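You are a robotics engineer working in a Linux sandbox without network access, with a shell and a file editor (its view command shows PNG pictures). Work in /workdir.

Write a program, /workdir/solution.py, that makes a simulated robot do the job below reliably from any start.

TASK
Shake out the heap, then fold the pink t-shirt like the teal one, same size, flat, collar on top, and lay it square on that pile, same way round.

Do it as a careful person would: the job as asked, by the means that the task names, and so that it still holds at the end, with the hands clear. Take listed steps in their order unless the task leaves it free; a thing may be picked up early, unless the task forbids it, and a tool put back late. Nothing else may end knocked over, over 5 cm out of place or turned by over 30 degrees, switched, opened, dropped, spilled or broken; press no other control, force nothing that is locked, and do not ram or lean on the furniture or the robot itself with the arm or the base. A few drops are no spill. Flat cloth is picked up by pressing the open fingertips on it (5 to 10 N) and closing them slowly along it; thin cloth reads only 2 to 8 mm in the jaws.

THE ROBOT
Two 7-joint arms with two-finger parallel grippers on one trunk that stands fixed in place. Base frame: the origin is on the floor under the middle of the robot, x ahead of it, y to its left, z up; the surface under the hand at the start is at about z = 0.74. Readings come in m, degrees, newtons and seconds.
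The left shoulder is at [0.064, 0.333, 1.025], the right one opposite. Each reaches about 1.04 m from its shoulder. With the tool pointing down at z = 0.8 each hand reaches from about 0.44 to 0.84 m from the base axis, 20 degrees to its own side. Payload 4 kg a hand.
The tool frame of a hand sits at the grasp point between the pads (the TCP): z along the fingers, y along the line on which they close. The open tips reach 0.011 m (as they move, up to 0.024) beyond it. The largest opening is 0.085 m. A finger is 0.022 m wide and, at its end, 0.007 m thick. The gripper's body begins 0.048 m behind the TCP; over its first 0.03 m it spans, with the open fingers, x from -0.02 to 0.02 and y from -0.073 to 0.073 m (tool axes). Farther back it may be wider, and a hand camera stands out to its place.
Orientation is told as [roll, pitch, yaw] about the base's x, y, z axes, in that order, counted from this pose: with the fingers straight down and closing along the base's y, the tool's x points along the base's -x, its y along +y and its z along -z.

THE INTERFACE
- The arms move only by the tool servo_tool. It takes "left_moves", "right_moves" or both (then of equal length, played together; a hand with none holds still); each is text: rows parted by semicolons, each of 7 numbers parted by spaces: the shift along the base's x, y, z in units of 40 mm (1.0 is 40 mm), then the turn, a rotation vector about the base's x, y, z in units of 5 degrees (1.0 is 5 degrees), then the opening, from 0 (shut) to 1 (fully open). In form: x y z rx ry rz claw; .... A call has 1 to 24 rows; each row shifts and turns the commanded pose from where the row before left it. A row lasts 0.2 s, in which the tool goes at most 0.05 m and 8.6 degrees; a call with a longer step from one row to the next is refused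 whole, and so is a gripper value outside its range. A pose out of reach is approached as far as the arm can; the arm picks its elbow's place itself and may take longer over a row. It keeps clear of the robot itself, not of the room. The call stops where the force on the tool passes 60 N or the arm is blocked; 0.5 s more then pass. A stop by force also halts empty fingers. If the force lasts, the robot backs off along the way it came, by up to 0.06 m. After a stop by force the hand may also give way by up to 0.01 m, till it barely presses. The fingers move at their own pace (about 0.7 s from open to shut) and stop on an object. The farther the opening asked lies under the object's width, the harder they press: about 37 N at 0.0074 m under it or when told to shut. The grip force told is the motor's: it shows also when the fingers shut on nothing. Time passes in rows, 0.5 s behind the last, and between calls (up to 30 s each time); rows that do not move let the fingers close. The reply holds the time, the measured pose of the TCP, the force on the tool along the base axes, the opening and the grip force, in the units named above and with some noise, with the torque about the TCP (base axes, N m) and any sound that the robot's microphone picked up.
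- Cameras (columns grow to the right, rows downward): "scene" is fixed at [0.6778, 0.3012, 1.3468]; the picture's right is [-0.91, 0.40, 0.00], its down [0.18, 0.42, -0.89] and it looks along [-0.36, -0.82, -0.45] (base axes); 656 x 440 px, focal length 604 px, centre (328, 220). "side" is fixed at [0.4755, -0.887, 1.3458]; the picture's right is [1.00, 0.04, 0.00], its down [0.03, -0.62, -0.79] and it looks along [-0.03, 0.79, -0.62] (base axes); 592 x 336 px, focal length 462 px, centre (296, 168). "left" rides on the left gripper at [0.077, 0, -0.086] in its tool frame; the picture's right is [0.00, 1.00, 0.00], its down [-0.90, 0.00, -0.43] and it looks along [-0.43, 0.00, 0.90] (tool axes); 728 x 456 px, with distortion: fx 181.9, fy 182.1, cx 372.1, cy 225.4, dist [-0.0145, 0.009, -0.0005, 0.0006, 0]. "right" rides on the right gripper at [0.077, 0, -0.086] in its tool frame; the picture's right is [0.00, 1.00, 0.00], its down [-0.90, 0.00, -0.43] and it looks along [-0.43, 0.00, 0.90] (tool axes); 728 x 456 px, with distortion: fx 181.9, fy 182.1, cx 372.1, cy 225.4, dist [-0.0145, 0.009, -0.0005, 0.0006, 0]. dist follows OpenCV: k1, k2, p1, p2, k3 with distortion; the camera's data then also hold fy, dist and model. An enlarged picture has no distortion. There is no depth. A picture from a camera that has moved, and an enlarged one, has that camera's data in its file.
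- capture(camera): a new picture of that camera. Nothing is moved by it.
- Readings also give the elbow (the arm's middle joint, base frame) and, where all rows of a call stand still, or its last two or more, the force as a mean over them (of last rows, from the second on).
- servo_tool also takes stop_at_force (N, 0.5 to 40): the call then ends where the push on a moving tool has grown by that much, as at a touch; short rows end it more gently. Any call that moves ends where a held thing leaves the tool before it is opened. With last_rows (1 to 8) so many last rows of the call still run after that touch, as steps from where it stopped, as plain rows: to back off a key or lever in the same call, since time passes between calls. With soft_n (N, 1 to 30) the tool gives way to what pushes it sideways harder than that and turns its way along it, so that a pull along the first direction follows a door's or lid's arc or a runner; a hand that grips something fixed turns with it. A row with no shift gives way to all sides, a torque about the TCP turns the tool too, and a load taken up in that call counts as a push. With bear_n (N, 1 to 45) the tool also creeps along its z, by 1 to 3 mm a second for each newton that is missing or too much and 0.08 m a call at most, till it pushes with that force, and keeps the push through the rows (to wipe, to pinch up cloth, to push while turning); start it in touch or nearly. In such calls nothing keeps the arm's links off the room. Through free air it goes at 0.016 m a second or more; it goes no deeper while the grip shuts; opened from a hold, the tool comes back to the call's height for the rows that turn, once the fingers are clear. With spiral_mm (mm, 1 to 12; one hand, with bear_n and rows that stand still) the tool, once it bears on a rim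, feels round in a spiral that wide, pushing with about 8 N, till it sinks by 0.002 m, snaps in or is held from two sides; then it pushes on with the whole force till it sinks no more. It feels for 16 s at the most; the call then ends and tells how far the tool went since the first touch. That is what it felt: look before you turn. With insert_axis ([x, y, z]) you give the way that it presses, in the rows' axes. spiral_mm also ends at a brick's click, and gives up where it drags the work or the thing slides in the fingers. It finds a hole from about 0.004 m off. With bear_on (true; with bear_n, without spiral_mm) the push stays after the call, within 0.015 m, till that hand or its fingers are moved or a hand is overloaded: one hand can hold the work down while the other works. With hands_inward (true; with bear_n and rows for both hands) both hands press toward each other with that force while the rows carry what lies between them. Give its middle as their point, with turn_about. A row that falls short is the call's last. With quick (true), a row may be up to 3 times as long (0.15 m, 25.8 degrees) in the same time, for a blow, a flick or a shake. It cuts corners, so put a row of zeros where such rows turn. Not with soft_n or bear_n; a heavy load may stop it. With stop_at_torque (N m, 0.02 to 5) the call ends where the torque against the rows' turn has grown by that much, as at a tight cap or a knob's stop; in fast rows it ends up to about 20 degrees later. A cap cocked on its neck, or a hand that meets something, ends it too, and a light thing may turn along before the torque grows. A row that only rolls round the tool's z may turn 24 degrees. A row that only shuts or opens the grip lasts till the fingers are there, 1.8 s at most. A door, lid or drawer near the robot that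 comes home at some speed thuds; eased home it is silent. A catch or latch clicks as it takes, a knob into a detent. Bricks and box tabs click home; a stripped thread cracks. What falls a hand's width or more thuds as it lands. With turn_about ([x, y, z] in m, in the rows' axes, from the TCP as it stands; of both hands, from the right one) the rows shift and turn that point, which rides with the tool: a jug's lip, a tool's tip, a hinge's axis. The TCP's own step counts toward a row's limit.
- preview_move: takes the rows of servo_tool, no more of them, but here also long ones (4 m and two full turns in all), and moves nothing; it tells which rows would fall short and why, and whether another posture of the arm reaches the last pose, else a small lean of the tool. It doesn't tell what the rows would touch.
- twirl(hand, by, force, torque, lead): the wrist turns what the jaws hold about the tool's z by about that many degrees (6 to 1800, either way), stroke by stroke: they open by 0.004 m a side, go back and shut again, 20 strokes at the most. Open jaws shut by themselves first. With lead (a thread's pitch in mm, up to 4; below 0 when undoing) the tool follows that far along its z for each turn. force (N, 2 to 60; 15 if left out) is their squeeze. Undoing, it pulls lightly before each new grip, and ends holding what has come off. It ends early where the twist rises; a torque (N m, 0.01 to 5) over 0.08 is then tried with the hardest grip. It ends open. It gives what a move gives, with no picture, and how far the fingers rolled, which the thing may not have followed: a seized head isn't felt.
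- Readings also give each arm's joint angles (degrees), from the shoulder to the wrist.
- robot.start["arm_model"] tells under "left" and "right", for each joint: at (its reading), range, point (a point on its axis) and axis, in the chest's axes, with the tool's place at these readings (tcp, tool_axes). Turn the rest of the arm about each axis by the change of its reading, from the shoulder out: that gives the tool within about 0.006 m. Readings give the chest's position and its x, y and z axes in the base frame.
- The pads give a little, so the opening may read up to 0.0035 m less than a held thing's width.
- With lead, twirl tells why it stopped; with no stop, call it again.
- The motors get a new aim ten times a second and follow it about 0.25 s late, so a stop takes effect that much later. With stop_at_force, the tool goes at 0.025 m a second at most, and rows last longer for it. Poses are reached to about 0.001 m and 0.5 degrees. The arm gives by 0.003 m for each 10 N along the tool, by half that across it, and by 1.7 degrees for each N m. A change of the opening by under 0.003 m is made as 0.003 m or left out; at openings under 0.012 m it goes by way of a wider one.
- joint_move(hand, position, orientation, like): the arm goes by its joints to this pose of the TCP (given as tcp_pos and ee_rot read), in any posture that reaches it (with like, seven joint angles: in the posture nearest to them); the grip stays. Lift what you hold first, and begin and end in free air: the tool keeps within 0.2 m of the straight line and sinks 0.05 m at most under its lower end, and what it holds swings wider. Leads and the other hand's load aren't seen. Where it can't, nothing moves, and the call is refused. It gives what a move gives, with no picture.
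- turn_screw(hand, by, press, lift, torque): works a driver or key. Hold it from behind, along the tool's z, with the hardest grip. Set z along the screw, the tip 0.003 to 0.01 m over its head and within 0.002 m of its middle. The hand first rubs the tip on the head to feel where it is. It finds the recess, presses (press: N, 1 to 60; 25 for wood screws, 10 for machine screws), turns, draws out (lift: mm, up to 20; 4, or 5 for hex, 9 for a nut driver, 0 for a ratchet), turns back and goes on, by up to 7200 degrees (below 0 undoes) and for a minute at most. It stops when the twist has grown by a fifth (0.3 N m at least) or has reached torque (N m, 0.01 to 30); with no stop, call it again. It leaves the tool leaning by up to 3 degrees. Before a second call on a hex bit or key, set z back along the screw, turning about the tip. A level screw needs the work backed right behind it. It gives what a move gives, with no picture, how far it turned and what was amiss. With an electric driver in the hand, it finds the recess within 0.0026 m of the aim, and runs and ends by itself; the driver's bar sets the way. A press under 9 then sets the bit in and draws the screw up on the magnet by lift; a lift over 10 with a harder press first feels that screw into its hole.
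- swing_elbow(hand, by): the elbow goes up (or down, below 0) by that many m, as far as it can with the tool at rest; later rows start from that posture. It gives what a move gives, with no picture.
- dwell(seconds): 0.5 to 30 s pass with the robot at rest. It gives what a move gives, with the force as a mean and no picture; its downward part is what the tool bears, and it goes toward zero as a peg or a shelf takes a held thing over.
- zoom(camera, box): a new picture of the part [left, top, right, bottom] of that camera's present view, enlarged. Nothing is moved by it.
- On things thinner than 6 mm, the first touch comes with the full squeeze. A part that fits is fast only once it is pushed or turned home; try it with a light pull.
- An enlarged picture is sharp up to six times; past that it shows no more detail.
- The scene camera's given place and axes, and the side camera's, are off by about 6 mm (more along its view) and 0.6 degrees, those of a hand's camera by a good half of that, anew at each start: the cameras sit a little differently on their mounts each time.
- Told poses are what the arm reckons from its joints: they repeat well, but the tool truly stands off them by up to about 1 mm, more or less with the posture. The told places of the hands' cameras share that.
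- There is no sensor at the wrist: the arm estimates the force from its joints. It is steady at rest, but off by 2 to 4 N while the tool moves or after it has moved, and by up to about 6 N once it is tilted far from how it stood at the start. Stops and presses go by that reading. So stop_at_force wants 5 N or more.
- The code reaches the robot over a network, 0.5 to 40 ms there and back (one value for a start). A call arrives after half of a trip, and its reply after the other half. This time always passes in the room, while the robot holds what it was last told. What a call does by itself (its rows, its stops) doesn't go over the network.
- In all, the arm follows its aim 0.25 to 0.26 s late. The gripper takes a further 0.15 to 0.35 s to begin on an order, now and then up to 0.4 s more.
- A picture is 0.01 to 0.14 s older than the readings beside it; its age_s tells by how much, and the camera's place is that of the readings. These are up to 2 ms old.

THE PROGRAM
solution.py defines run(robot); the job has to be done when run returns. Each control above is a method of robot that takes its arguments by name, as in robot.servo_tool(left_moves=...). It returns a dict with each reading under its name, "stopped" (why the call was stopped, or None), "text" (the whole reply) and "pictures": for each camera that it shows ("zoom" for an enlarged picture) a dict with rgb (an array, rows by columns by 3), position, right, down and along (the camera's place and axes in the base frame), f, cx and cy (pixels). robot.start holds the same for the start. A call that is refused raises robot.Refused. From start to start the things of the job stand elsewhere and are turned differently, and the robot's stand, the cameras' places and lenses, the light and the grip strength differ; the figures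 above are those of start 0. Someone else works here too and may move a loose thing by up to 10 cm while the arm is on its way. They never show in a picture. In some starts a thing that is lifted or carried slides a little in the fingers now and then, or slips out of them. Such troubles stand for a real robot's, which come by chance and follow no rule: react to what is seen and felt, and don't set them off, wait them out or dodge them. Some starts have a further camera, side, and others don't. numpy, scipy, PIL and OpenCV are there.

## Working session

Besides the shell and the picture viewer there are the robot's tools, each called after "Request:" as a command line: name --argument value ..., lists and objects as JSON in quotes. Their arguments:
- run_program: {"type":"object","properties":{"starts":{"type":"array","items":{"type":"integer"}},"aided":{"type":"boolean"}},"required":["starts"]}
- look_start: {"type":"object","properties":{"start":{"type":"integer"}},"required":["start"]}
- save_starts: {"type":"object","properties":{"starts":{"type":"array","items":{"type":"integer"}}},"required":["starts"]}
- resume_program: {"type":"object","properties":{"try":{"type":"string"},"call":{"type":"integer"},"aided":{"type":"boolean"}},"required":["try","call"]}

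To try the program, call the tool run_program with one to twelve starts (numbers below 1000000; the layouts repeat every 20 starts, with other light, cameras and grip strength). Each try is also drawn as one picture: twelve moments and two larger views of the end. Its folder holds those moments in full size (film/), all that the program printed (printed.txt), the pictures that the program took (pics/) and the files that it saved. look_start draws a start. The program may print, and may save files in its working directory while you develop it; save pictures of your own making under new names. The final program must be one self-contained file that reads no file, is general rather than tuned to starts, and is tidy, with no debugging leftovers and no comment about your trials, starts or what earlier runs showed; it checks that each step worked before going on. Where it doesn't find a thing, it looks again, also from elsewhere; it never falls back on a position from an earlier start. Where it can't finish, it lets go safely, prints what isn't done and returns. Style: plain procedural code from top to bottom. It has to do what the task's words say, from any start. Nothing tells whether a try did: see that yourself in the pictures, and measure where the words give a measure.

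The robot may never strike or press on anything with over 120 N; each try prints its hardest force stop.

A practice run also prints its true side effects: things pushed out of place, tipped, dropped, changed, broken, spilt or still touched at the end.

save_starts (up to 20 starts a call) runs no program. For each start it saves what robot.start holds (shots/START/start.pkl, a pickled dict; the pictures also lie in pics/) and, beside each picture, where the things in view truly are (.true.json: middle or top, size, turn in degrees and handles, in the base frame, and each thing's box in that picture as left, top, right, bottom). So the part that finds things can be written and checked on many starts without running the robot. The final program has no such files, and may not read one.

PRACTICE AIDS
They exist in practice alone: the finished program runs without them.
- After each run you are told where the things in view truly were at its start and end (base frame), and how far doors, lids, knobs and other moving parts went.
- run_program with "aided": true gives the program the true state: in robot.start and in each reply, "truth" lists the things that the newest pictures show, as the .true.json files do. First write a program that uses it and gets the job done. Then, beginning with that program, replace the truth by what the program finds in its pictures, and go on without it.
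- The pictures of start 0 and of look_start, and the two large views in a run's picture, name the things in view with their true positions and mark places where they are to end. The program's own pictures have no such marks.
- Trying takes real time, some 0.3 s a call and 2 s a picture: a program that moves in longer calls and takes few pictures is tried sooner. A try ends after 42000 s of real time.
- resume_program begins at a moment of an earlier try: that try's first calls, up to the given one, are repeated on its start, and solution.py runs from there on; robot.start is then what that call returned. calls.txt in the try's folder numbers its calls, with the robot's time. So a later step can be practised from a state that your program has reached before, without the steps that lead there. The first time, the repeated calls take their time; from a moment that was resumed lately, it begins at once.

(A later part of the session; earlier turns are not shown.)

View /workdir/view/a.png

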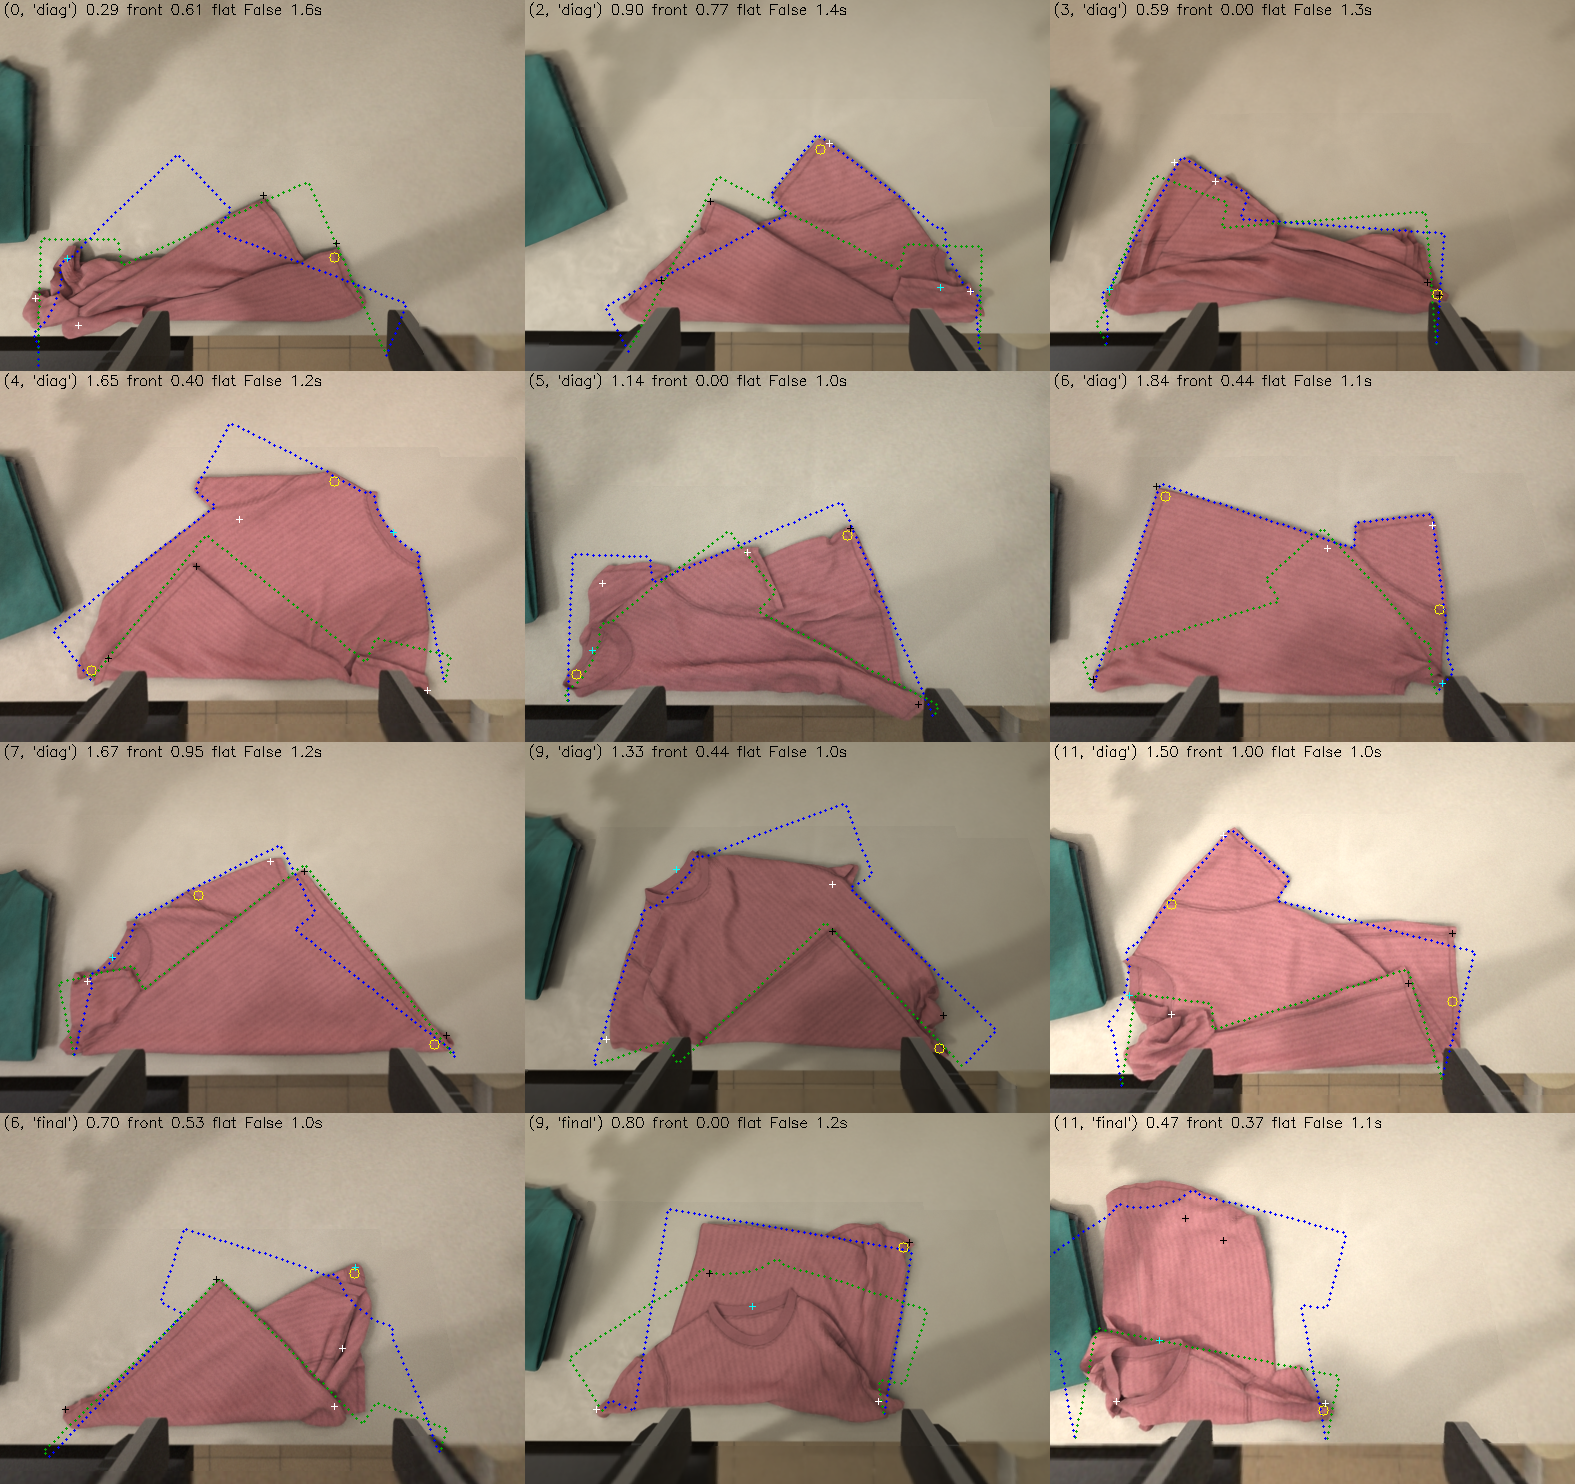

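```bash
cd /workdir; ls; ls dev runs; wc -l dev/*.py; sed -n 1,330p dev/main.py
```

```text
dev
pics
runs
shots
solution.py
start0
view
dev:
__pycache__
draw.py
fit.py
kin.py
lib0.py
lib1.py
main.py
mock0.py
mosaic.py
see.py
util.py

runs:
002_start0
003_start0
003_start1
003_start3
003_start4
004_start0
004_start1
005_start0
005_start1
005_start10
005_start11
005_start2
005_start3
005_start4
005_start5
005_start6
005_start7
005_start8
005_start9
   31 dev/draw.py
   73 dev/fit.py
   36 dev/kin.py
   58 dev/lib0.py
  170 dev/lib1.py
  923 dev/main.py
   56 dev/mock0.py
   11 dev/mosaic.py
   59 dev/see.py
   48 dev/util.py
 1465 total
"""Shake out the pink t-shirt, fold it like the teal one and lay it on that pile.

Places on the table are complex numbers, x + iy in the base frame. Places on the shirt are
complex too: the way up from the hem + i times the way out from the middle.
"""
import cv2
import numpy as np
from scipy.spatial.transform import Rotation
import os, time, traceback, pickle  #D
cv2.setNumThreads(1)
np.set_printoptions(precision=3, suppress=True, linewidth=200)  #D

HANDS = ("left", "right")
LOOK = {"left": ([0.40, 0.0, 1.16], [26, 25, -38, 56, 20, 102, -57]),
        "right": ([0.42, -0.62, 1.22], [-64, 29, -56, 42, 25, 114, 24])}
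TIP = 0.02            # cloth is held this far beyond the TCP
WRIST = 0.33          # from there back to the wrist
REACH = 0.95          # from the shoulder to a place on the table

RES, X0, Y0, NX, NY = 0.002, 0.10, -1.36, 450, 830
GX, GY = np.meshgrid(X0 + RES * np.arange(NX), Y0 + RES * np.arange(NY), indexing="ij")
GRID = GX + 1j * GY

HEM, ARMPIT, CUFF, SLEEVE = 0.247j, 0.409 + 0.247j, 0.395 + 0.297j, 0.534 + 0.362j
SHOULDER, NECK, COLLAR, NAPE = 0.621 + 0.183j, 0.660 + 0.091j, 0.676 + 0.077j, 0.657 + 0j
OUTLINE = [0j, HEM, ARMPIT, CUFF, SLEEVE, SHOULDER, NECK, COLLAR, 0.66 + 0.04j, NAPE]
SHEET = 0.2 - 0.55j   # where a drawing of the shirt lies in the grid

now = {}


class Trouble(Exception):
    """A step did not go as planned."""


def log(*a):  #D
    print(*[np.round(v, 3) if isinstance(v, (float, complex)) else v for v in a], file=open("log.txt", "a"))  #D
def told(tag, hands):  #D
    t = time.time(); r = now  #D
    log(f"[{tag}] real {t - now['last']:.0f} sim {r['time']:.1f} (+{r['time'] - now['sim']:.1f})", r.get("stopped") or "", *[f"\n     {h[0]}:{r[h + '_tcp_pos']} F{r[h + '_ft_force']} w{r[h + '_grip_width']} g{r[h + '_gripper_force']} q{np.round(r[h + '_joint angles']).astype(int).tolist()} {np.round(now['aim'][h][3:6])}" for h in hands])  #D
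    now["last"], now["sim"] = t, r["time"]  #D
def truth(name="pink"):  #D
    t = now.get("truth") or []  #D
    return next((x for x in (t["things"] if isinstance(t, dict) else t) if name in x["name"]), {})  #D
def late(limit):  #D
    if time.time() - now["t0"] > limit: raise TimeoutError("late")  #D
def variant(*options, by=1):  #D
    return options[now["id"] // by % len(options)]  #D
def keep(tag, seen, fit=None, spots=()):  #D
    now["kept"] += 1; name = f"{now['kept']:02d}_{tag}"  #D
    im = np.clip(seen["view"], 0, 255).astype(np.uint8)  #D
    cv2.imwrite(f"v{name}.png", im[..., ::-1]); pickle.dump((fit, spots, truth(), now.get("crease")), open(f"v{name}.pkl", "wb"))  #D
    log("  kept", name, "area", seen["mask"].sum() * RES ** 2, {k: v for k, v in truth().items() if k != "box"})  #D


# ---------------------------------------------------------------- moving the hands

def turned(state):
    """Orientation of a hand state: x, y, z of the grip, heading, tilt, lean, opening."""
    return Rotation.from_euler("ZXYZ"[:3], [state[3], state[5], -state[4]], degrees=True) * Rotation.from_euler("z", 180, degrees=True)


def pointing(state):
    heading, tilt, lean = np.radians(state[3:6])
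    flat = (np.sin(tilt) + 1j * np.cos(tilt) * np.sin(lean)) * np.exp(1j * heading)
    return np.array([flat.real, flat.imag, -np.cos(tilt) * np.cos(lean)])


def tcp(state):
    return state[:3] - TIP * pointing(state)


def xyz(spot, height):
    return np.array([spot.real, spot.imag, height])


def unit(z):
    return z / (np.abs(z) + 1e-12)


def degrees(z):
    return float(np.degrees(np.angle(z)))


def outward(hand, spot):
    """From the shoulder to a place on the table."""
    return spot - complex(*now["shoulder"][hand][:2])


def reaches(hand, spot):
    return np.linalg.norm(xyz(spot, now["table"] + 0.01) - now["shoulder"][hand]) < REACH


def within_reach(hand, state):
    """Keep clear of the wall shelf, and swing the hand till its wrist is in easy reach."""
    state = state.copy()
    state[0] = min(state[0], np.interp(state[2] - now["table"], [0.50, 0.54, 0.60, 0.63], [0.82, 0.73, 0.70, 0.60]))

    def span(s):
        return np.linalg.norm(s[:3] - WRIST * pointing(s) - now["shoulder"][hand])

    free = np.array([1.0, 1.0, np.clip((state[2] - now["table"] - 0.03) / 0.1, 0, 1)])
    for _ in range(150):
        excess = span(state) - np.clip(span(state), 0.39, 0.70)
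        if abs(excess) < 0.001:
            break
        gain = free * np.array([span(state + e) - span(state) for e in np.eye(7)[3:6]])
        if np.linalg.norm(gain) < 2e-4:
            break
        state[3:6] -= np.clip(excess / np.linalg.norm(gain), -1, 1) * gain / np.linalg.norm(gain)
    return state


def way(place=None, heading=None, tilt=None, lean=None, grip=None, rows=1):
    """A waypoint; what is left out stays as it is."""
    return np.array([*([np.nan] * 3 if place is None else place), heading, tilt, lean, grip, rows], float)


def steps_of(states):
    turns = [turned(s) for s in states]
    return [(tcp(b) - tcp(a), (rb * ra.inv()).as_rotvec(degrees=True))
            for a, b, ra, rb in zip(states, states[1:], turns, turns[1:])]


def resume(hand):
    """Carry on from where the hand truly is."""
    pose = Rotation.from_euler("xyz", now[hand + "_ee_rot"], degrees=True)
    heading, lean, tilt = (pose * Rotation.from_euler("z", 180, degrees=True)).as_euler("ZXY", degrees=True)
    state = now["aim"][hand]
    state[3:6] = state[3] + (heading - state[3] + 180) % 360 - 180, -tilt, lean
    state[:3] = np.array(now[hand + "_tcp_pos"]) + TIP * pointing(state)


def move(ways, step=0.048, tag="", **options):
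    """Lead the hands through their waypoints together, by at most step in a row."""
    quick = step > 0.05
    swing = min(25, 170 * step)
    path = {h: [now["aim"][h]] for h in ways}
    for leg in zip(*ways.values()):
        ends = {h: within_reach(h, np.where(np.isnan(w[:7]), path[h][-1], w[:7])) for h, w in zip(ways, leg)}
        rows = int(max(w[7] for w in leg))
        for _ in range(20):
            part = {h: [within_reach(h, s) for s in np.linspace(path[h][-1], ends[h], rows + 1)[1:]] for h in ways}
            worst = max(max(np.linalg.norm(shift) / step, np.linalg.norm(turn) / swing)
                        for h in ways for shift, turn in steps_of(path[h][-1:] + part[h]))
            if worst <= 1:
                break
            rows = int(np.ceil(rows * worst))
        for h in ways:
            path[h] += part[h]
    for first in range(0, len(path[h]) - 1, 24):
        moves = {}
        for h in ways:
            part = path[h][first:first + 25]
            moves[h + "_moves"] = ";".join(" ".join(f"{v:.4f}" for v in [*shift / 0.04, *turn / 5, s[6]])
                                           for (shift, turn), s in zip(steps_of(part), part[1:]))
            now["aim"][h] = part[-1].copy()
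        now.update(now["robot"].servo_tool(**moves, **options, **({"quick": True} if quick else {})))
        told(f"{tag} {len(part) - 1}r", ways)  #D
        miss = max(np.linalg.norm(tcp(now["aim"][h]) - now[h + "_tcp_pos"]) for h in ways)
        if miss > 0.012: log("     SHORT", miss, [l for l in now["text"].split("\n") if not l.startswith(("left_", "right_", "chest", "time", "left joint", "right joint", "truth"))][:4])  #D
        if now["stopped"] or miss > 0.025:
            for h in ways:
                resume(h)
            if "stop_at_force" in options:
                return
            raise Trouble(now["stopped"] or "a hand fell short")


def here(hand):
    return now["aim"][hand][:3].copy()


def to_lookout(hand):
    """Open the hand and hold it over the table, with the elbow out to its own side."""
    place, posture = LOOK[hand]
    state = np.array([*place, 0, 5, 0, now["aim"][hand][6]], float)
    state[2] += now["table"] - 0.74
    now.update(now["robot"].joint_move(hand=hand, position=tcp(state).tolist(), like=posture,
                                       orientation=turned(state).as_euler("xyz", degrees=True).tolist()))
    now["aim"][hand] = state
    told("lookout", [hand])  #D
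    if now["stopped"]:
        resume(hand)
        raise Trouble(now["stopped"])
    if state[6] < 1:
        move({hand: [way(grip=1)]})


def feel_height(hand, spot, about):
    """Height of a surface, by touching it with the shut fingers."""
    heading = degrees(outward(hand, spot))
    move({hand: [way(xyz(spot, about + 0.06), heading, 0, 0, 0)]}, 0.1, tag="feel")
    move({hand: [way(xyz(spot, about + 0.025))]}, stop_at_force=6, tag="feel")
    before = now[hand + "_ft_force"][2]
    if not now["stopped"]:
        move({hand: [way(xyz(spot, about - 0.02), rows=24)]}, stop_at_force=5, tag="feel")
    height = now[hand + "_tcp_pos"][2] - 0.024
    log("  felt", height, now[hand + "_ft_force"][2] - before)  #D
    if not now["stopped"]:
        raise Trouble("no surface where one was expected")
    move({hand: [way(xyz(spot, about + 0.2))]}, 0.1, tag="feel")
    return height


def holds(hand):
    return now[hand + "_grip_width"] > 0.0008


def check_hold(hands):
    if not all(holds(h) for h in hands):
        raise Trouble("the cloth is not in the fingers")


def shut(hands):
    move({h: [way(here(h) + [0, 0, 0.0008], grip=0), way(here(h) + [0, 0, 0.004], rows=7)] for h in hands}, tag="shut")
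    if variant(0, 0, 1) or any(now[h + "_grip_width"] > 0.016 for h in hands):
        move({h: [way(here(h) + [0, 0, 0.001], rows=2)] for h in hands}, tag="shut on")


def pinch(targets, opening=0.55, surface=None, over=0.05):
    """Press the open fingertips on the cloth and shut them. Targets: spot, heading, tilt."""
    surface = now["table"] if surface is None else surface
    length = np.interp(opening, [0, 0.25, 0.5, 0.75, 1], [0.024, 0.0239, 0.0222, 0.0179, 0.0107]) - TIP
    down = {}
    for h, (spot, heading, tilt) in targets.items():
        state = within_reach(h, np.array([*xyz(spot, surface + 0.01), heading, tilt, 0, opening]))
        tilt = np.radians(state[4])
        ahead = 0.011 * np.cos(tilt) * np.clip(state[4] / 20, -1, 1) - length * np.sin(tilt)
        state[:3] = xyz(spot + ahead * np.exp(1j * np.radians(state[3])),
                        surface + length * np.cos(tilt) + 0.011 * abs(np.sin(tilt)) - 0.002)
        down[h] = state
    move({h: [way(s[:3] + [0, 0, over + 0.05], *s[3:]), way(s[:3] + [0, 0, 0.028], *s[3:])] for h, s in down.items()}, 0.12, tag="over")
    move({h: [way(s[:3], *s[3:], rows=2)] for h, s in down.items()}, tag="down")
    shut(targets)
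    check_hold(targets)


def let_go(away, opening=0.5):
    """Open the fingers, then draw each hand off the way that away gives for it."""
    move({h: [way(here(h) + [0, 0, 0.0005], grip=opening), way(here(h) + xyz(0.004 * d, 0.003), rows=5),
              way(here(h) + xyz(0.02 * d, 0.03), rows=2), way(here(h) + xyz(0.03 * d, 0.17))] for h, d in away.items()}, 0.08, tag="let go")


# ---------------------------------------------------------------- seeing

def project(camera, points):
    offset = np.asarray(points, float) - camera["position"]
    depth = offset @ camera["along"]
    depth = np.where(depth > 1e-3, depth, np.nan)
    x, y = offset @ camera["right"] / depth, offset @ camera["down"] / depth
    if camera.get("dist") is not None:
        k1, k2, p1, p2, k3 = camera["dist"]
        r2 = np.where(x * x + y * y > 7, np.nan, x * x + y * y)
        scale = 1 + k1 * r2 + k2 * r2 ** 2 + k3 * r2 ** 3
        x, y = (x * scale + 2 * p1 * x * y + p2 * (r2 + 2 * x * x),
                y * scale + p1 * (r2 + 2 * y * y) + 2 * p2 * x * y)
    pixels = np.stack([camera["f"] * x + camera["cx"], camera.get("fy", camera["f"]) * y + camera["cy"]], -1)
    return np.nan_to_num(pixels, nan=-9).astype(np.float32)


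def blur(a, sigma):
    if np.iscomplexobj(a):
        return blur(a.real, sigma) + 1j * blur(a.imag, sigma)
    return cv2.GaussianBlur(a.astype(np.float32), (0, 0), sigma)


def colours(camera, points):
    pixels = project(camera, points)
    return cv2.remap(blur(camera["rgb"], 0.3 + camera["f"] / 1500), pixels[..., 0], pixels[..., 1], cv2.INTER_LINEAR)


def picture(hand, box=None):
    if box is None:
        reply = now["robot"].capture(camera=hand)
    else:
        reply = now["robot"].zoom(camera=hand, box=[int(v) for v in box])
    now["truth"] = reply.get("truth")  #D
    return reply["pictures"][hand if box is None else "zoom"]


def snap(hand, tag):  #D
    picture(hand); log("   pic", sorted(os.listdir("pics"))[-1], tag, {k: v for k, v in truth().items() if k in ("own_corners", "neck", "lies_open")})  #D


def is_pink(rgb):
    rgb = blur(rgb, 0.6) + 4
    red, yellow = np.log(rgb[..., 0] / rgb[..., 1]), np.log(rgb[..., 1] / rgb[..., 2])
    return (red - yellow > 0.2) & (red > 0.25) & (red < 1.0) & (yellow < 0.3) & (rgb[..., 0] > 35)


def is_teal(rgb):
    rgb = blur(rgb, 0.6) + 4
    return (np.log(rgb[..., 1] / rgb[..., 0]) > 0.2) & (rgb[..., 1] > 25)


def solid(mask):
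    """The largest patch of a mask, with its holes filled."""
    mask = cv2.morphologyEx(mask.astype(np.uint8), cv2.MORPH_CLOSE, np.ones((3, 3), np.uint8))
    rims = cv2.findContours(mask, cv2.RETR_EXTERNAL, cv2.CHAIN_APPROX_SIMPLE)[0]
    patch = np.zeros(mask.shape, np.uint8)
    if rims:
        cv2.drawContours(patch, [max(rims, key=cv2.contourArea)], -1, 1, -1)
    return patch > 0


def depth_in(mask):
    """How far each cell lies inside the mask; below zero outside it."""
    mask = mask.astype(np.uint8)
    inside, outside = (np.minimum(cv2.distanceTransform(m, cv2.DIST_L2, 5), 999) for m in (mask, 1 - mask))
    return RES * (inside - outside + 0.5 - mask)


def at(chart, spots, *more):
    spots = np.asarray(spots)
    rows = np.clip(((spots.real - X0) / RES + 0.5).astype(int), 0, NX - 1)
    columns = np.clip(((spots.imag - Y0) / RES + 0.5).astype(int), 0, NY - 1)
    return chart[(rows, columns, *more)]


def slope(chart):
    along_x, along_y = np.gradient(chart)
    return along_x + 1j * along_y


def plan_view(hand, height, colour, tiles=2):
    """The table from straight above, enlarged where the thing of that colour lies."""
    plane = np.dstack([GX, GY, np.full_like(GX, height)])
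    whole = picture(hand)
    log("   pic", sorted(os.listdir("pics"))[-1], "plan")  #D
```

```bash
cd /workdir; sed -n 330,640p dev/main.py
```

```text
    log("   pic", sorted(os.listdir("pics"))[-1], "plan")  #D
    keep_truth = now["truth"]  #D
    view = colours(whole, plane)
    found = solid(colour(view) & (GX > 0.14))
    if found.sum() < 500:
        raise Trouble("a shirt is not in view")
    pixels = project(whole, plane[found])
    limit = np.array(whole["rgb"].shape[1::-1])
    cuts = np.linspace(np.maximum(pixels.min(0) - 10, 0), np.minimum(pixels.max(0) + 10, limit), tiles + 1)
    for i, j in np.ndindex(tiles, tiles):
        box = np.clip([[cuts[i, 0] - 4, cuts[j, 1] - 4], [cuts[i + 1, 0] + 4, cuts[j + 1, 1] + 4]], 0, limit)
        close = picture(hand, box.ravel())
        pixels = project(close, plane)
        shown = ((pixels > 2) & (pixels < np.array(close["rgb"].shape[1::-1]) - 3)).all(-1)
        sharp = colours(close, plane)[shown]
        view[shown] = sharp * np.median((view[shown] + 1) / (sharp + 1), axis=0)
    now["truth"] = keep_truth  #D
    return view


def read(view, colour):
    """A shirt's outline, the run of its knitted ribs, and its seams and edges."""
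    mask = solid(colour(view) & (GX > 0.14))
    depth = depth_in(mask)
    inner = depth > 0.005
    light = np.log(view.sum(2) + 10)
    fine = (blur(light, 0.8) - blur(light * inner, 3) / (blur(inner, 3) + 1e-6)) * inner
    across = slope(np.clip(fine, -0.02, 0.02)) ** 2 * inner
    ribs = -blur(across, 6) / (blur(abs(across), 6) + 1e-9)
    rise = slope(blur(light, 0.9))
    bend_x, bend_y = slope(rise.real), slope(rise.imag)
    ridge = bend_x.real - bend_y.imag + 2j * bend_x.imag
    dark = (bend_x.real + bend_y.imag + abs(ridge)) / 2 * (depth > 0.006)
    crossing = np.clip((dark - 0.008) / 0.010, 0, 1) * ((unit(ridge) * unit(blur(ribs, 14)).conj()).real > 0.3)
    lines = []
    for run in np.exp(2j * np.pi * np.arange(12) / 12):
        line = np.maximum(dark > 0.025, crossing) * ((-unit(ridge) / run).real > 0.7)
        lines.append(blur(cv2.dilate(np.clip(2 * blur(line, 1.5), 0, 1), np.ones((7, 7))), 3))
    return {"view": view, "mask": mask, "depth": depth, "out": -unit(slope(blur(depth, 3))), "ribs": ribs,
            "dark": dark, "ridge": unit(ridge), "lines": np.dstack(lines), "spots": GRID[::16, ::16][mask[::16, ::16]]}


def look_at_shirt(height=0.004, tiles=2):
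    for hand in HANDS:
        to_lookout(hand)
    return read(plan_view("right", now["table"] + height, is_pink, tiles), is_pink)


def rectangle(mask):
    """Middle, direction of the long side (away from the robot), length and width of a patch."""
    spots = GRID[mask]
    corners = cv2.boxPoints(cv2.minAreaRect(np.c_[spots.real, spots.imag].astype(np.float32))) @ [1, 1j]
    short, long = sorted(np.diff(corners)[:2], key=abs)
    return corners.mean(), unit(long) * np.sign(long.real), abs(long), abs(short)


def find_pile():
    view = plan_view("left", now["top"], is_teal, 1)
    seen = read(view, is_teal)
    middle, axis, length, width = rectangle(seen["mask"])
    now["pile"] = {"middle": middle, "axis": axis, "length": length, "width": width}
    now["edge"] = np.clip(GRID[seen["mask"]].imag.min() - 0.03, -0.31, -0.20)
    keep("pile", seen); log("  pile", middle, degrees(axis), length, width, now["edge"], truth("teal"))  #D


def hanging_length(hand):
    """How far the shirt hangs down from the right hand, as this hand's camera sees it."""
    camera = picture(hand)
    log("   pic", sorted(os.listdir("pics"))[-1], "hang", {k: v for k, v in truth().items() if k in ("own_corners", "neck", "lies_open")})  #D
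    top = here("right")
    side = xyz(1j * unit(complex(*(top - camera["position"])[:2])), 0)
    across, drop = np.meshgrid(np.arange(-0.25, 0.25, 0.004), np.arange(0, top[2] - now["table"], 0.004))
    mask = solid(is_pink(colours(camera, top + across[..., None] * side - drop[..., None] * [0, 0, 1])))
    return drop[mask].max() if mask.sum() > 50 else 0.35


# ---------------------------------------------------------------- telling how the shirt lies

def dots(corners, gap=0.02):
    """Points along one side of the shirt, and the way outward at each."""
    points, out = [], []
    for a, b in zip(corners, corners[1:]):
        count = max(1, round(abs(b - a) / gap))
        points += list(a + (b - a) * (np.arange(count) + 0.5) / count)
        out += [1j * unit(b - a)] * count
    return np.array(points), np.array(out)


def both_sides(points):
    return np.r_[points, np.conj(points)]


def drawing(half):
    corners = np.r_[half, np.conj(half)[::-1]] + SHEET
    mask = np.zeros((NX, NY), np.uint8)
    cv2.fillPoly(mask, [np.round(np.c_[corners.imag - Y0, corners.real - X0] / RES).astype(np.int32)], 1)
    return depth_in(mask)


WHOLE = drawing(OUTLINE)
LOOSE = drawing([HEM, 0.3 + 0.247j, 0.3 + 0.33j, 0.55 + 0.38j, 0.68 + 0.33j, COLLAR, NAPE])
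BODY = GRID[::16, ::16][drawing([HEM, ARMPIT, SHOULDER, NECK, COLLAR, NAPE])[::16, ::16] > 0.005] - SHEET
RIM, RIM_OUT = map(both_sides, dots(OUTLINE))
STITCH = both_sides(dots([0.015 + 0j, 0.015 + 0.24j])[0])


def mirror(spots, crease):
    """Mirror in a crease: a point on it and the way from it to where the cloth lies."""
    return crease[0] - crease[1] ** 2 * np.conj(spots - crease[0])


def beside(spots, crease):
    return ((spots - crease[0]) / crease[1]).real


def laid(points, directions, origin, axis, crease):
    """Where points of the shirt, and directions at them, lie when it is folded once."""
    spots = origin + axis * points
    over = beside(spots, crease) < 0
    return (np.where(over, mirror(spots, crease), spots),
            np.where(over, -crease[1] ** 2 * np.conj(axis * directions), axis * directions))


def line_at(seen, spots, run):
    return at(seen["lines"], spots, np.round(np.angle(run * run) / (2 * np.pi) * 12).astype(int) % 12)


def on_outline(seen, spots, out, slack):
    return np.exp(-(at(seen["depth"], spots) / slack) ** 2) * np.clip((at(seen["out"], spots) / out).real - 0.8, 0, 1) / 0.2


def likeness(seen, origin, axis, hidden, crease, slack):
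    """How well shirts that are folded once, with some cloth hidden in the crease, match the view."""
    origin, axis, hidden = origin[:, None], axis[:, None], hidden[:, None]
    fold = (crease[0] - hidden * crease[1], crease[1])
    spots = laid(BODY, 1, origin, axis, fold)[0]
    spilt = np.clip(-at(seen["depth"], spots) / 0.025 - 0.2, 0, 1) * (beside(spots, crease) > 0)
    ribs, covered = unit(at(seen["ribs"], seen["spots"])), -1
    for spots, run in ((seen["spots"], axis), (mirror(seen["spots"], fold), fold[1] ** 2 * np.conj(axis))):
        points = (spots - origin) / axis + SHEET
        alike = np.clip((ribs / run ** 2).real - 0.6, 0, 1) / 0.4
        covered = np.maximum(covered, np.where(at(WHOLE, points) > -0.01, alike, np.clip(at(LOOSE, points) / 0.03, -1, 0)))
    spots, out = laid(RIM, RIM_OUT, origin, axis, fold)
    inner = 0.7 * line_at(seen, spots, 1j * out) * (at(seen["depth"], spots) > 0.02)
    rim = np.maximum(on_outline(seen, spots, out, slack), inner) * (beside(spots, crease) > 0.02)
    hem = line_at(seen, *laid(STITCH, 1j, origin, axis, fold))
    return (0.032 ** 2 * (5 * covered.sum(1) - 12 * spilt.sum(1))
            + 0.012 * (rim.sum(1) + hem.sum(1)) - 3 * hidden[:, 0])


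def fit_shirt(seen, crease):
    """The best place for a shirt that is folded once, about where the hands laid it down."""
    spots = GRID[seen["mask"]]
    ends = []
    for half in np.array_split(spots[np.argsort((spots / crease[1]).imag)], 2):
        ends.append(half[np.argsort(beside(half, crease))[:len(half) // 25]].mean())
    inward = unit(1j * (ends[0] - ends[1]))
    inward = unit(inward + crease[1]) if (inward / crease[1]).real > 0.97 else crease[1]
    crease = (np.mean(ends) - 0.008 * inward, inward)
    ribs = unit(seen["ribs"][seen["depth"] > 0.015][::20])
    runs = np.exp(1j * np.radians(np.arange(0, 180, 3)))
    main = runs[((ribs[:, None] / runs ** 2).real > 0.9).sum(0).argmax()]
    shifts = np.arange(-0.27, 0.28, 0.03)
    shifts = (shifts[:, None] + 1j * shifts).ravel()
    moves = np.array(list(np.ndindex(3, 3, 3, 3))) - 1
    best = {"score": -9}
    for run in main * np.exp(1j * np.radians([-7, 0, 7, 173, 180, 187])):
        origins = seen["spots"].mean() + shifts - 0.35 * run
        scores = likeness(seen, origins, np.full(len(shifts), run), np.full(len(shifts), 0.015), crease, 0.025)
        for _ in range(2):
            origin, axis, hidden = origins[scores.argmax()], run, 0.015
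            scores[abs(origins - origin) < 0.09] = -9
            for step in (0.016, 0.016, 0.008, 0.008, 0.004, 0.004, 0.002):
                axes = axis * np.exp(3j * step * moves[:, 2])
                tries = (origin + 0.35 * (axis - axes) + step * (moves[:, 0] + 1j * moves[:, 1]),
                         axes, np.clip(hidden + step * moves[:, 3], 0, 0.07))
                score = likeness(seen, *tries, crease, 0.015)
                origin, axis, hidden = (t[score.argmax()] for t in tries)
            if score.max() > best["score"]:
                best = {"score": score.max(), "origin": origin, "axis": axis, "crease": crease,
                        "fold": (crease[0] - hidden * inward, inward)}
    if beside(best["origin"] + 0.35 * best["axis"], best["fold"]) < 0:
        best["origin"], best["axis"] = mirror(best["origin"], best["fold"]), -inward ** 2 * np.conj(best["axis"])
    return best


def on_table(fit, points, directions=1):
    return laid(points, directions, fit["origin"], fit["axis"], fit["fold"])


def sided(points, side):
    return np.real(points) + 1j * side * np.imag(points)


def top_edge(out):
    """The point of the shoulder line that lies this far out from the middle."""
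    return np.interp(out, np.imag([NECK, SHOULDER, SLEEVE]), np.real([NECK, SHOULDER, SLEEVE])) + 1j * out


def just_inside(seen, spot, inset):
    for _ in range(3):
        spot = spot + at(seen["out"], spot) * (at(seen["depth"], spot) - inset)
    return complex(spot)


def free_hold(seen, fit, point, inward):
    """Where to pinch this point of the rim, and how doubtful it is that nothing else lies there."""
    spot, run = on_table(fit, point + 0.016 * inward)
    hold = just_inside(seen, spot, 0.014)
    other = (mirror(fit["origin"] + fit["axis"] * point, fit["fold"]) - fit["origin"]) / fit["axis"]
    doubt = abs(hold - spot) / 0.03
    if abs(other - point) > 0.14:
        doubt += 4 * (at(WHOLE, other + SHEET) > -0.02) + 0.7 * (at(LOOSE, other + SHEET) > 0)
        doubt += (at(seen["ribs"], just_inside(seen, spot, 0.035)) / run ** 2).real < 0.3
    return hold, doubt


def side_holds(seen, fit):
    """The best two places to lift the shirt by one side: one on the hem, one on the shoulder line."""
    best, least = None, 3.2
    for side in (1, -1):
        hems = [(sided(1j * out, side), sided(inward, side), extra)
                for out, inward, extra in ((0.247, 1 - 1j, 0), (0.19, 1, 0.4), (0.14, 1, 0.8))]
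        tops = [(sided(top_edge(out), side), sided(inward, side), extra)
                for out, inward, extra in ((0.185, -1, 0), (0.14, -1, 0.3), (0.24, -1, 0.3), (0.30, -1, 0.6), (0.362, -0.6 - 1.2j, 0.7))]
        for hem in hems:
            for top in tops:
                (a, doubt_a), (b, doubt_b) = free_hold(seen, fit, *hem[:2]), free_hold(seen, fit, *top[:2])
                pair = [(a, hem[0] + 0.016 * hem[1]), (b, top[0] + 0.016 * top[1])]
                pair.sort(key=lambda hold: -hold[0].imag)
                doubt = doubt_a + doubt_b + hem[2] + top[2] + 0.5 * (beside(a, fit["crease"]) < 0.1) + 0.5 * (beside(b, fit["crease"]) < 0.1)
                if doubt < least and all(reaches(h, hold[0]) for h, hold in zip(HANDS, pair)):
                    best, least = dict(zip(HANDS, pair)), doubt
    log("  side holds", least, best)  #D
    return best


def open_side(fit):
    return 1 if beside(fit["origin"] + fit["axis"] * (0.3 + 0.1j), fit["fold"]) > beside(fit["origin"] + fit["axis"] * 0.3, fit["fold"]) else -1


def lies_flat(seen, fit):
    """Whether the hem, the collar and the side away from the crease all lie where they should."""
    side, shares = open_side(fit), []
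    for corners in ([-0.1j, HEM], [HEM, 0.33 + HEM], [SHOULDER, NECK], [COLLAR, 0.66 + 0.04j, NAPE, 0.66 - 0.04j, np.conj(COLLAR)]):
        points, out = dots(corners, 0.01)
        shares.append(on_outline(seen, *on_table(fit, sided(points, side), sided(out, side)), 0.02).mean())
    clear = beside(fit["origin"] + fit["axis"] * sided(np.array([-0.06j, 0.66 - 0.08j]), side), fit["crease"]).min()
    log("  flat", np.array(shares), clear)  #D
    return min(shares) > 0.45 and np.mean(shares) > 0.62 and clear > 0


def neckline(seen, nape, axis):
    """How plainly the deep seam of a front neckline shows below this nape, from 0 to 1."""
    across = np.arange(-0.03, 0.031, 0.004)
    points = -np.arange(0.040, 0.105, RES)[:, None] + 8 * across ** 2 + 1j * across
    spots = nape + axis * points
    seam = np.clip(at(seen["dark"], spots) / 0.012, 0, 1) * ((at(seen["ridge"], spots) / axis ** 2).real > 0.3)
    return float(cv2.dilate(seam, np.ones((5, 1))).mean(1).max())


def best_tip(seen, avoid):
    """A corner of the shirt that sticks out, is smooth, and was not held last."""
    rim = (seen["depth"] > 0) & (seen["depth"] < 0.003) & (GX > 0.22)
    bulk = blur(seen["mask"], 14)
    smooth = abs(blur(seen["ribs"] * seen["mask"], 14)) / (bulk + 1e-6)
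    spots = GRID[rim]
    worth = 0.4 * smooth[rim] - 3 * bulk[rim] + 1.5 * abs(spots - seen["spots"].mean())
    for spot, weight in avoid:
        worth -= weight * np.exp(-(abs(spots - spot) / 0.15) ** 2)
    for spot in spots[np.argsort(-worth)]:
        if reaches("right", spot):
            return tip_hold(seen["mask"], spot)
    raise Trouble("the shirt is out of reach")


def tip_hold(mask, tip):
    spots = GRID[mask]
    inward = unit(spots[abs(spots - tip) < 0.06].mean() - tip)
    return tip + 0.02 * inward, inward


def heading_along(hand, spot, direction):
    """The heading along this direction, or against it, that comes easiest to the hand."""
    easy = degrees(outward(hand, spot))
    return easy + np.clip((degrees(direction) - easy + 90) % 180 - 90, -55, 55)


# ---------------------------------------------------------------- shaking out

def aloft(hand, spot, height, tilt=None):
    return way(xyz(spot, now["table"] + height), degrees(outward(hand, spot)), tilt, 0)


def hang_up(height):
    """Lift what the right hand holds, shake it, and tell how long it hangs."""
    spot = complex(*here("right")[:2])
    high = 0.54 - 0.52j
    swing = 0.06 * unit(outward("right", high))
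    move({"right": [aloft("right", (spot + high) / 2, 0.3), aloft("right", high, height, 55)]
          + [aloft("right", high - swing + k * swing, height - 0.04 * abs(k - 1)) for k in (-1, 1, -1, 1)]
          + [aloft("right", high, height)] * 2}, 0.135, tag="hang")
    check_hold(["right"])
    return hanging_length("left")


def lay_bundle(length):
    """Lay the hanging shirt down in a row, and tell where it was held."""
    start = 0.5 + 1j * (now["edge"] - 0.14)
    end = start - 1j * min(length, 0.6)
    move({"right": [aloft("right", start, length + 0.01, 30), aloft("right", end, 0.06, 10)]}, 0.1, tag="bundle")
```

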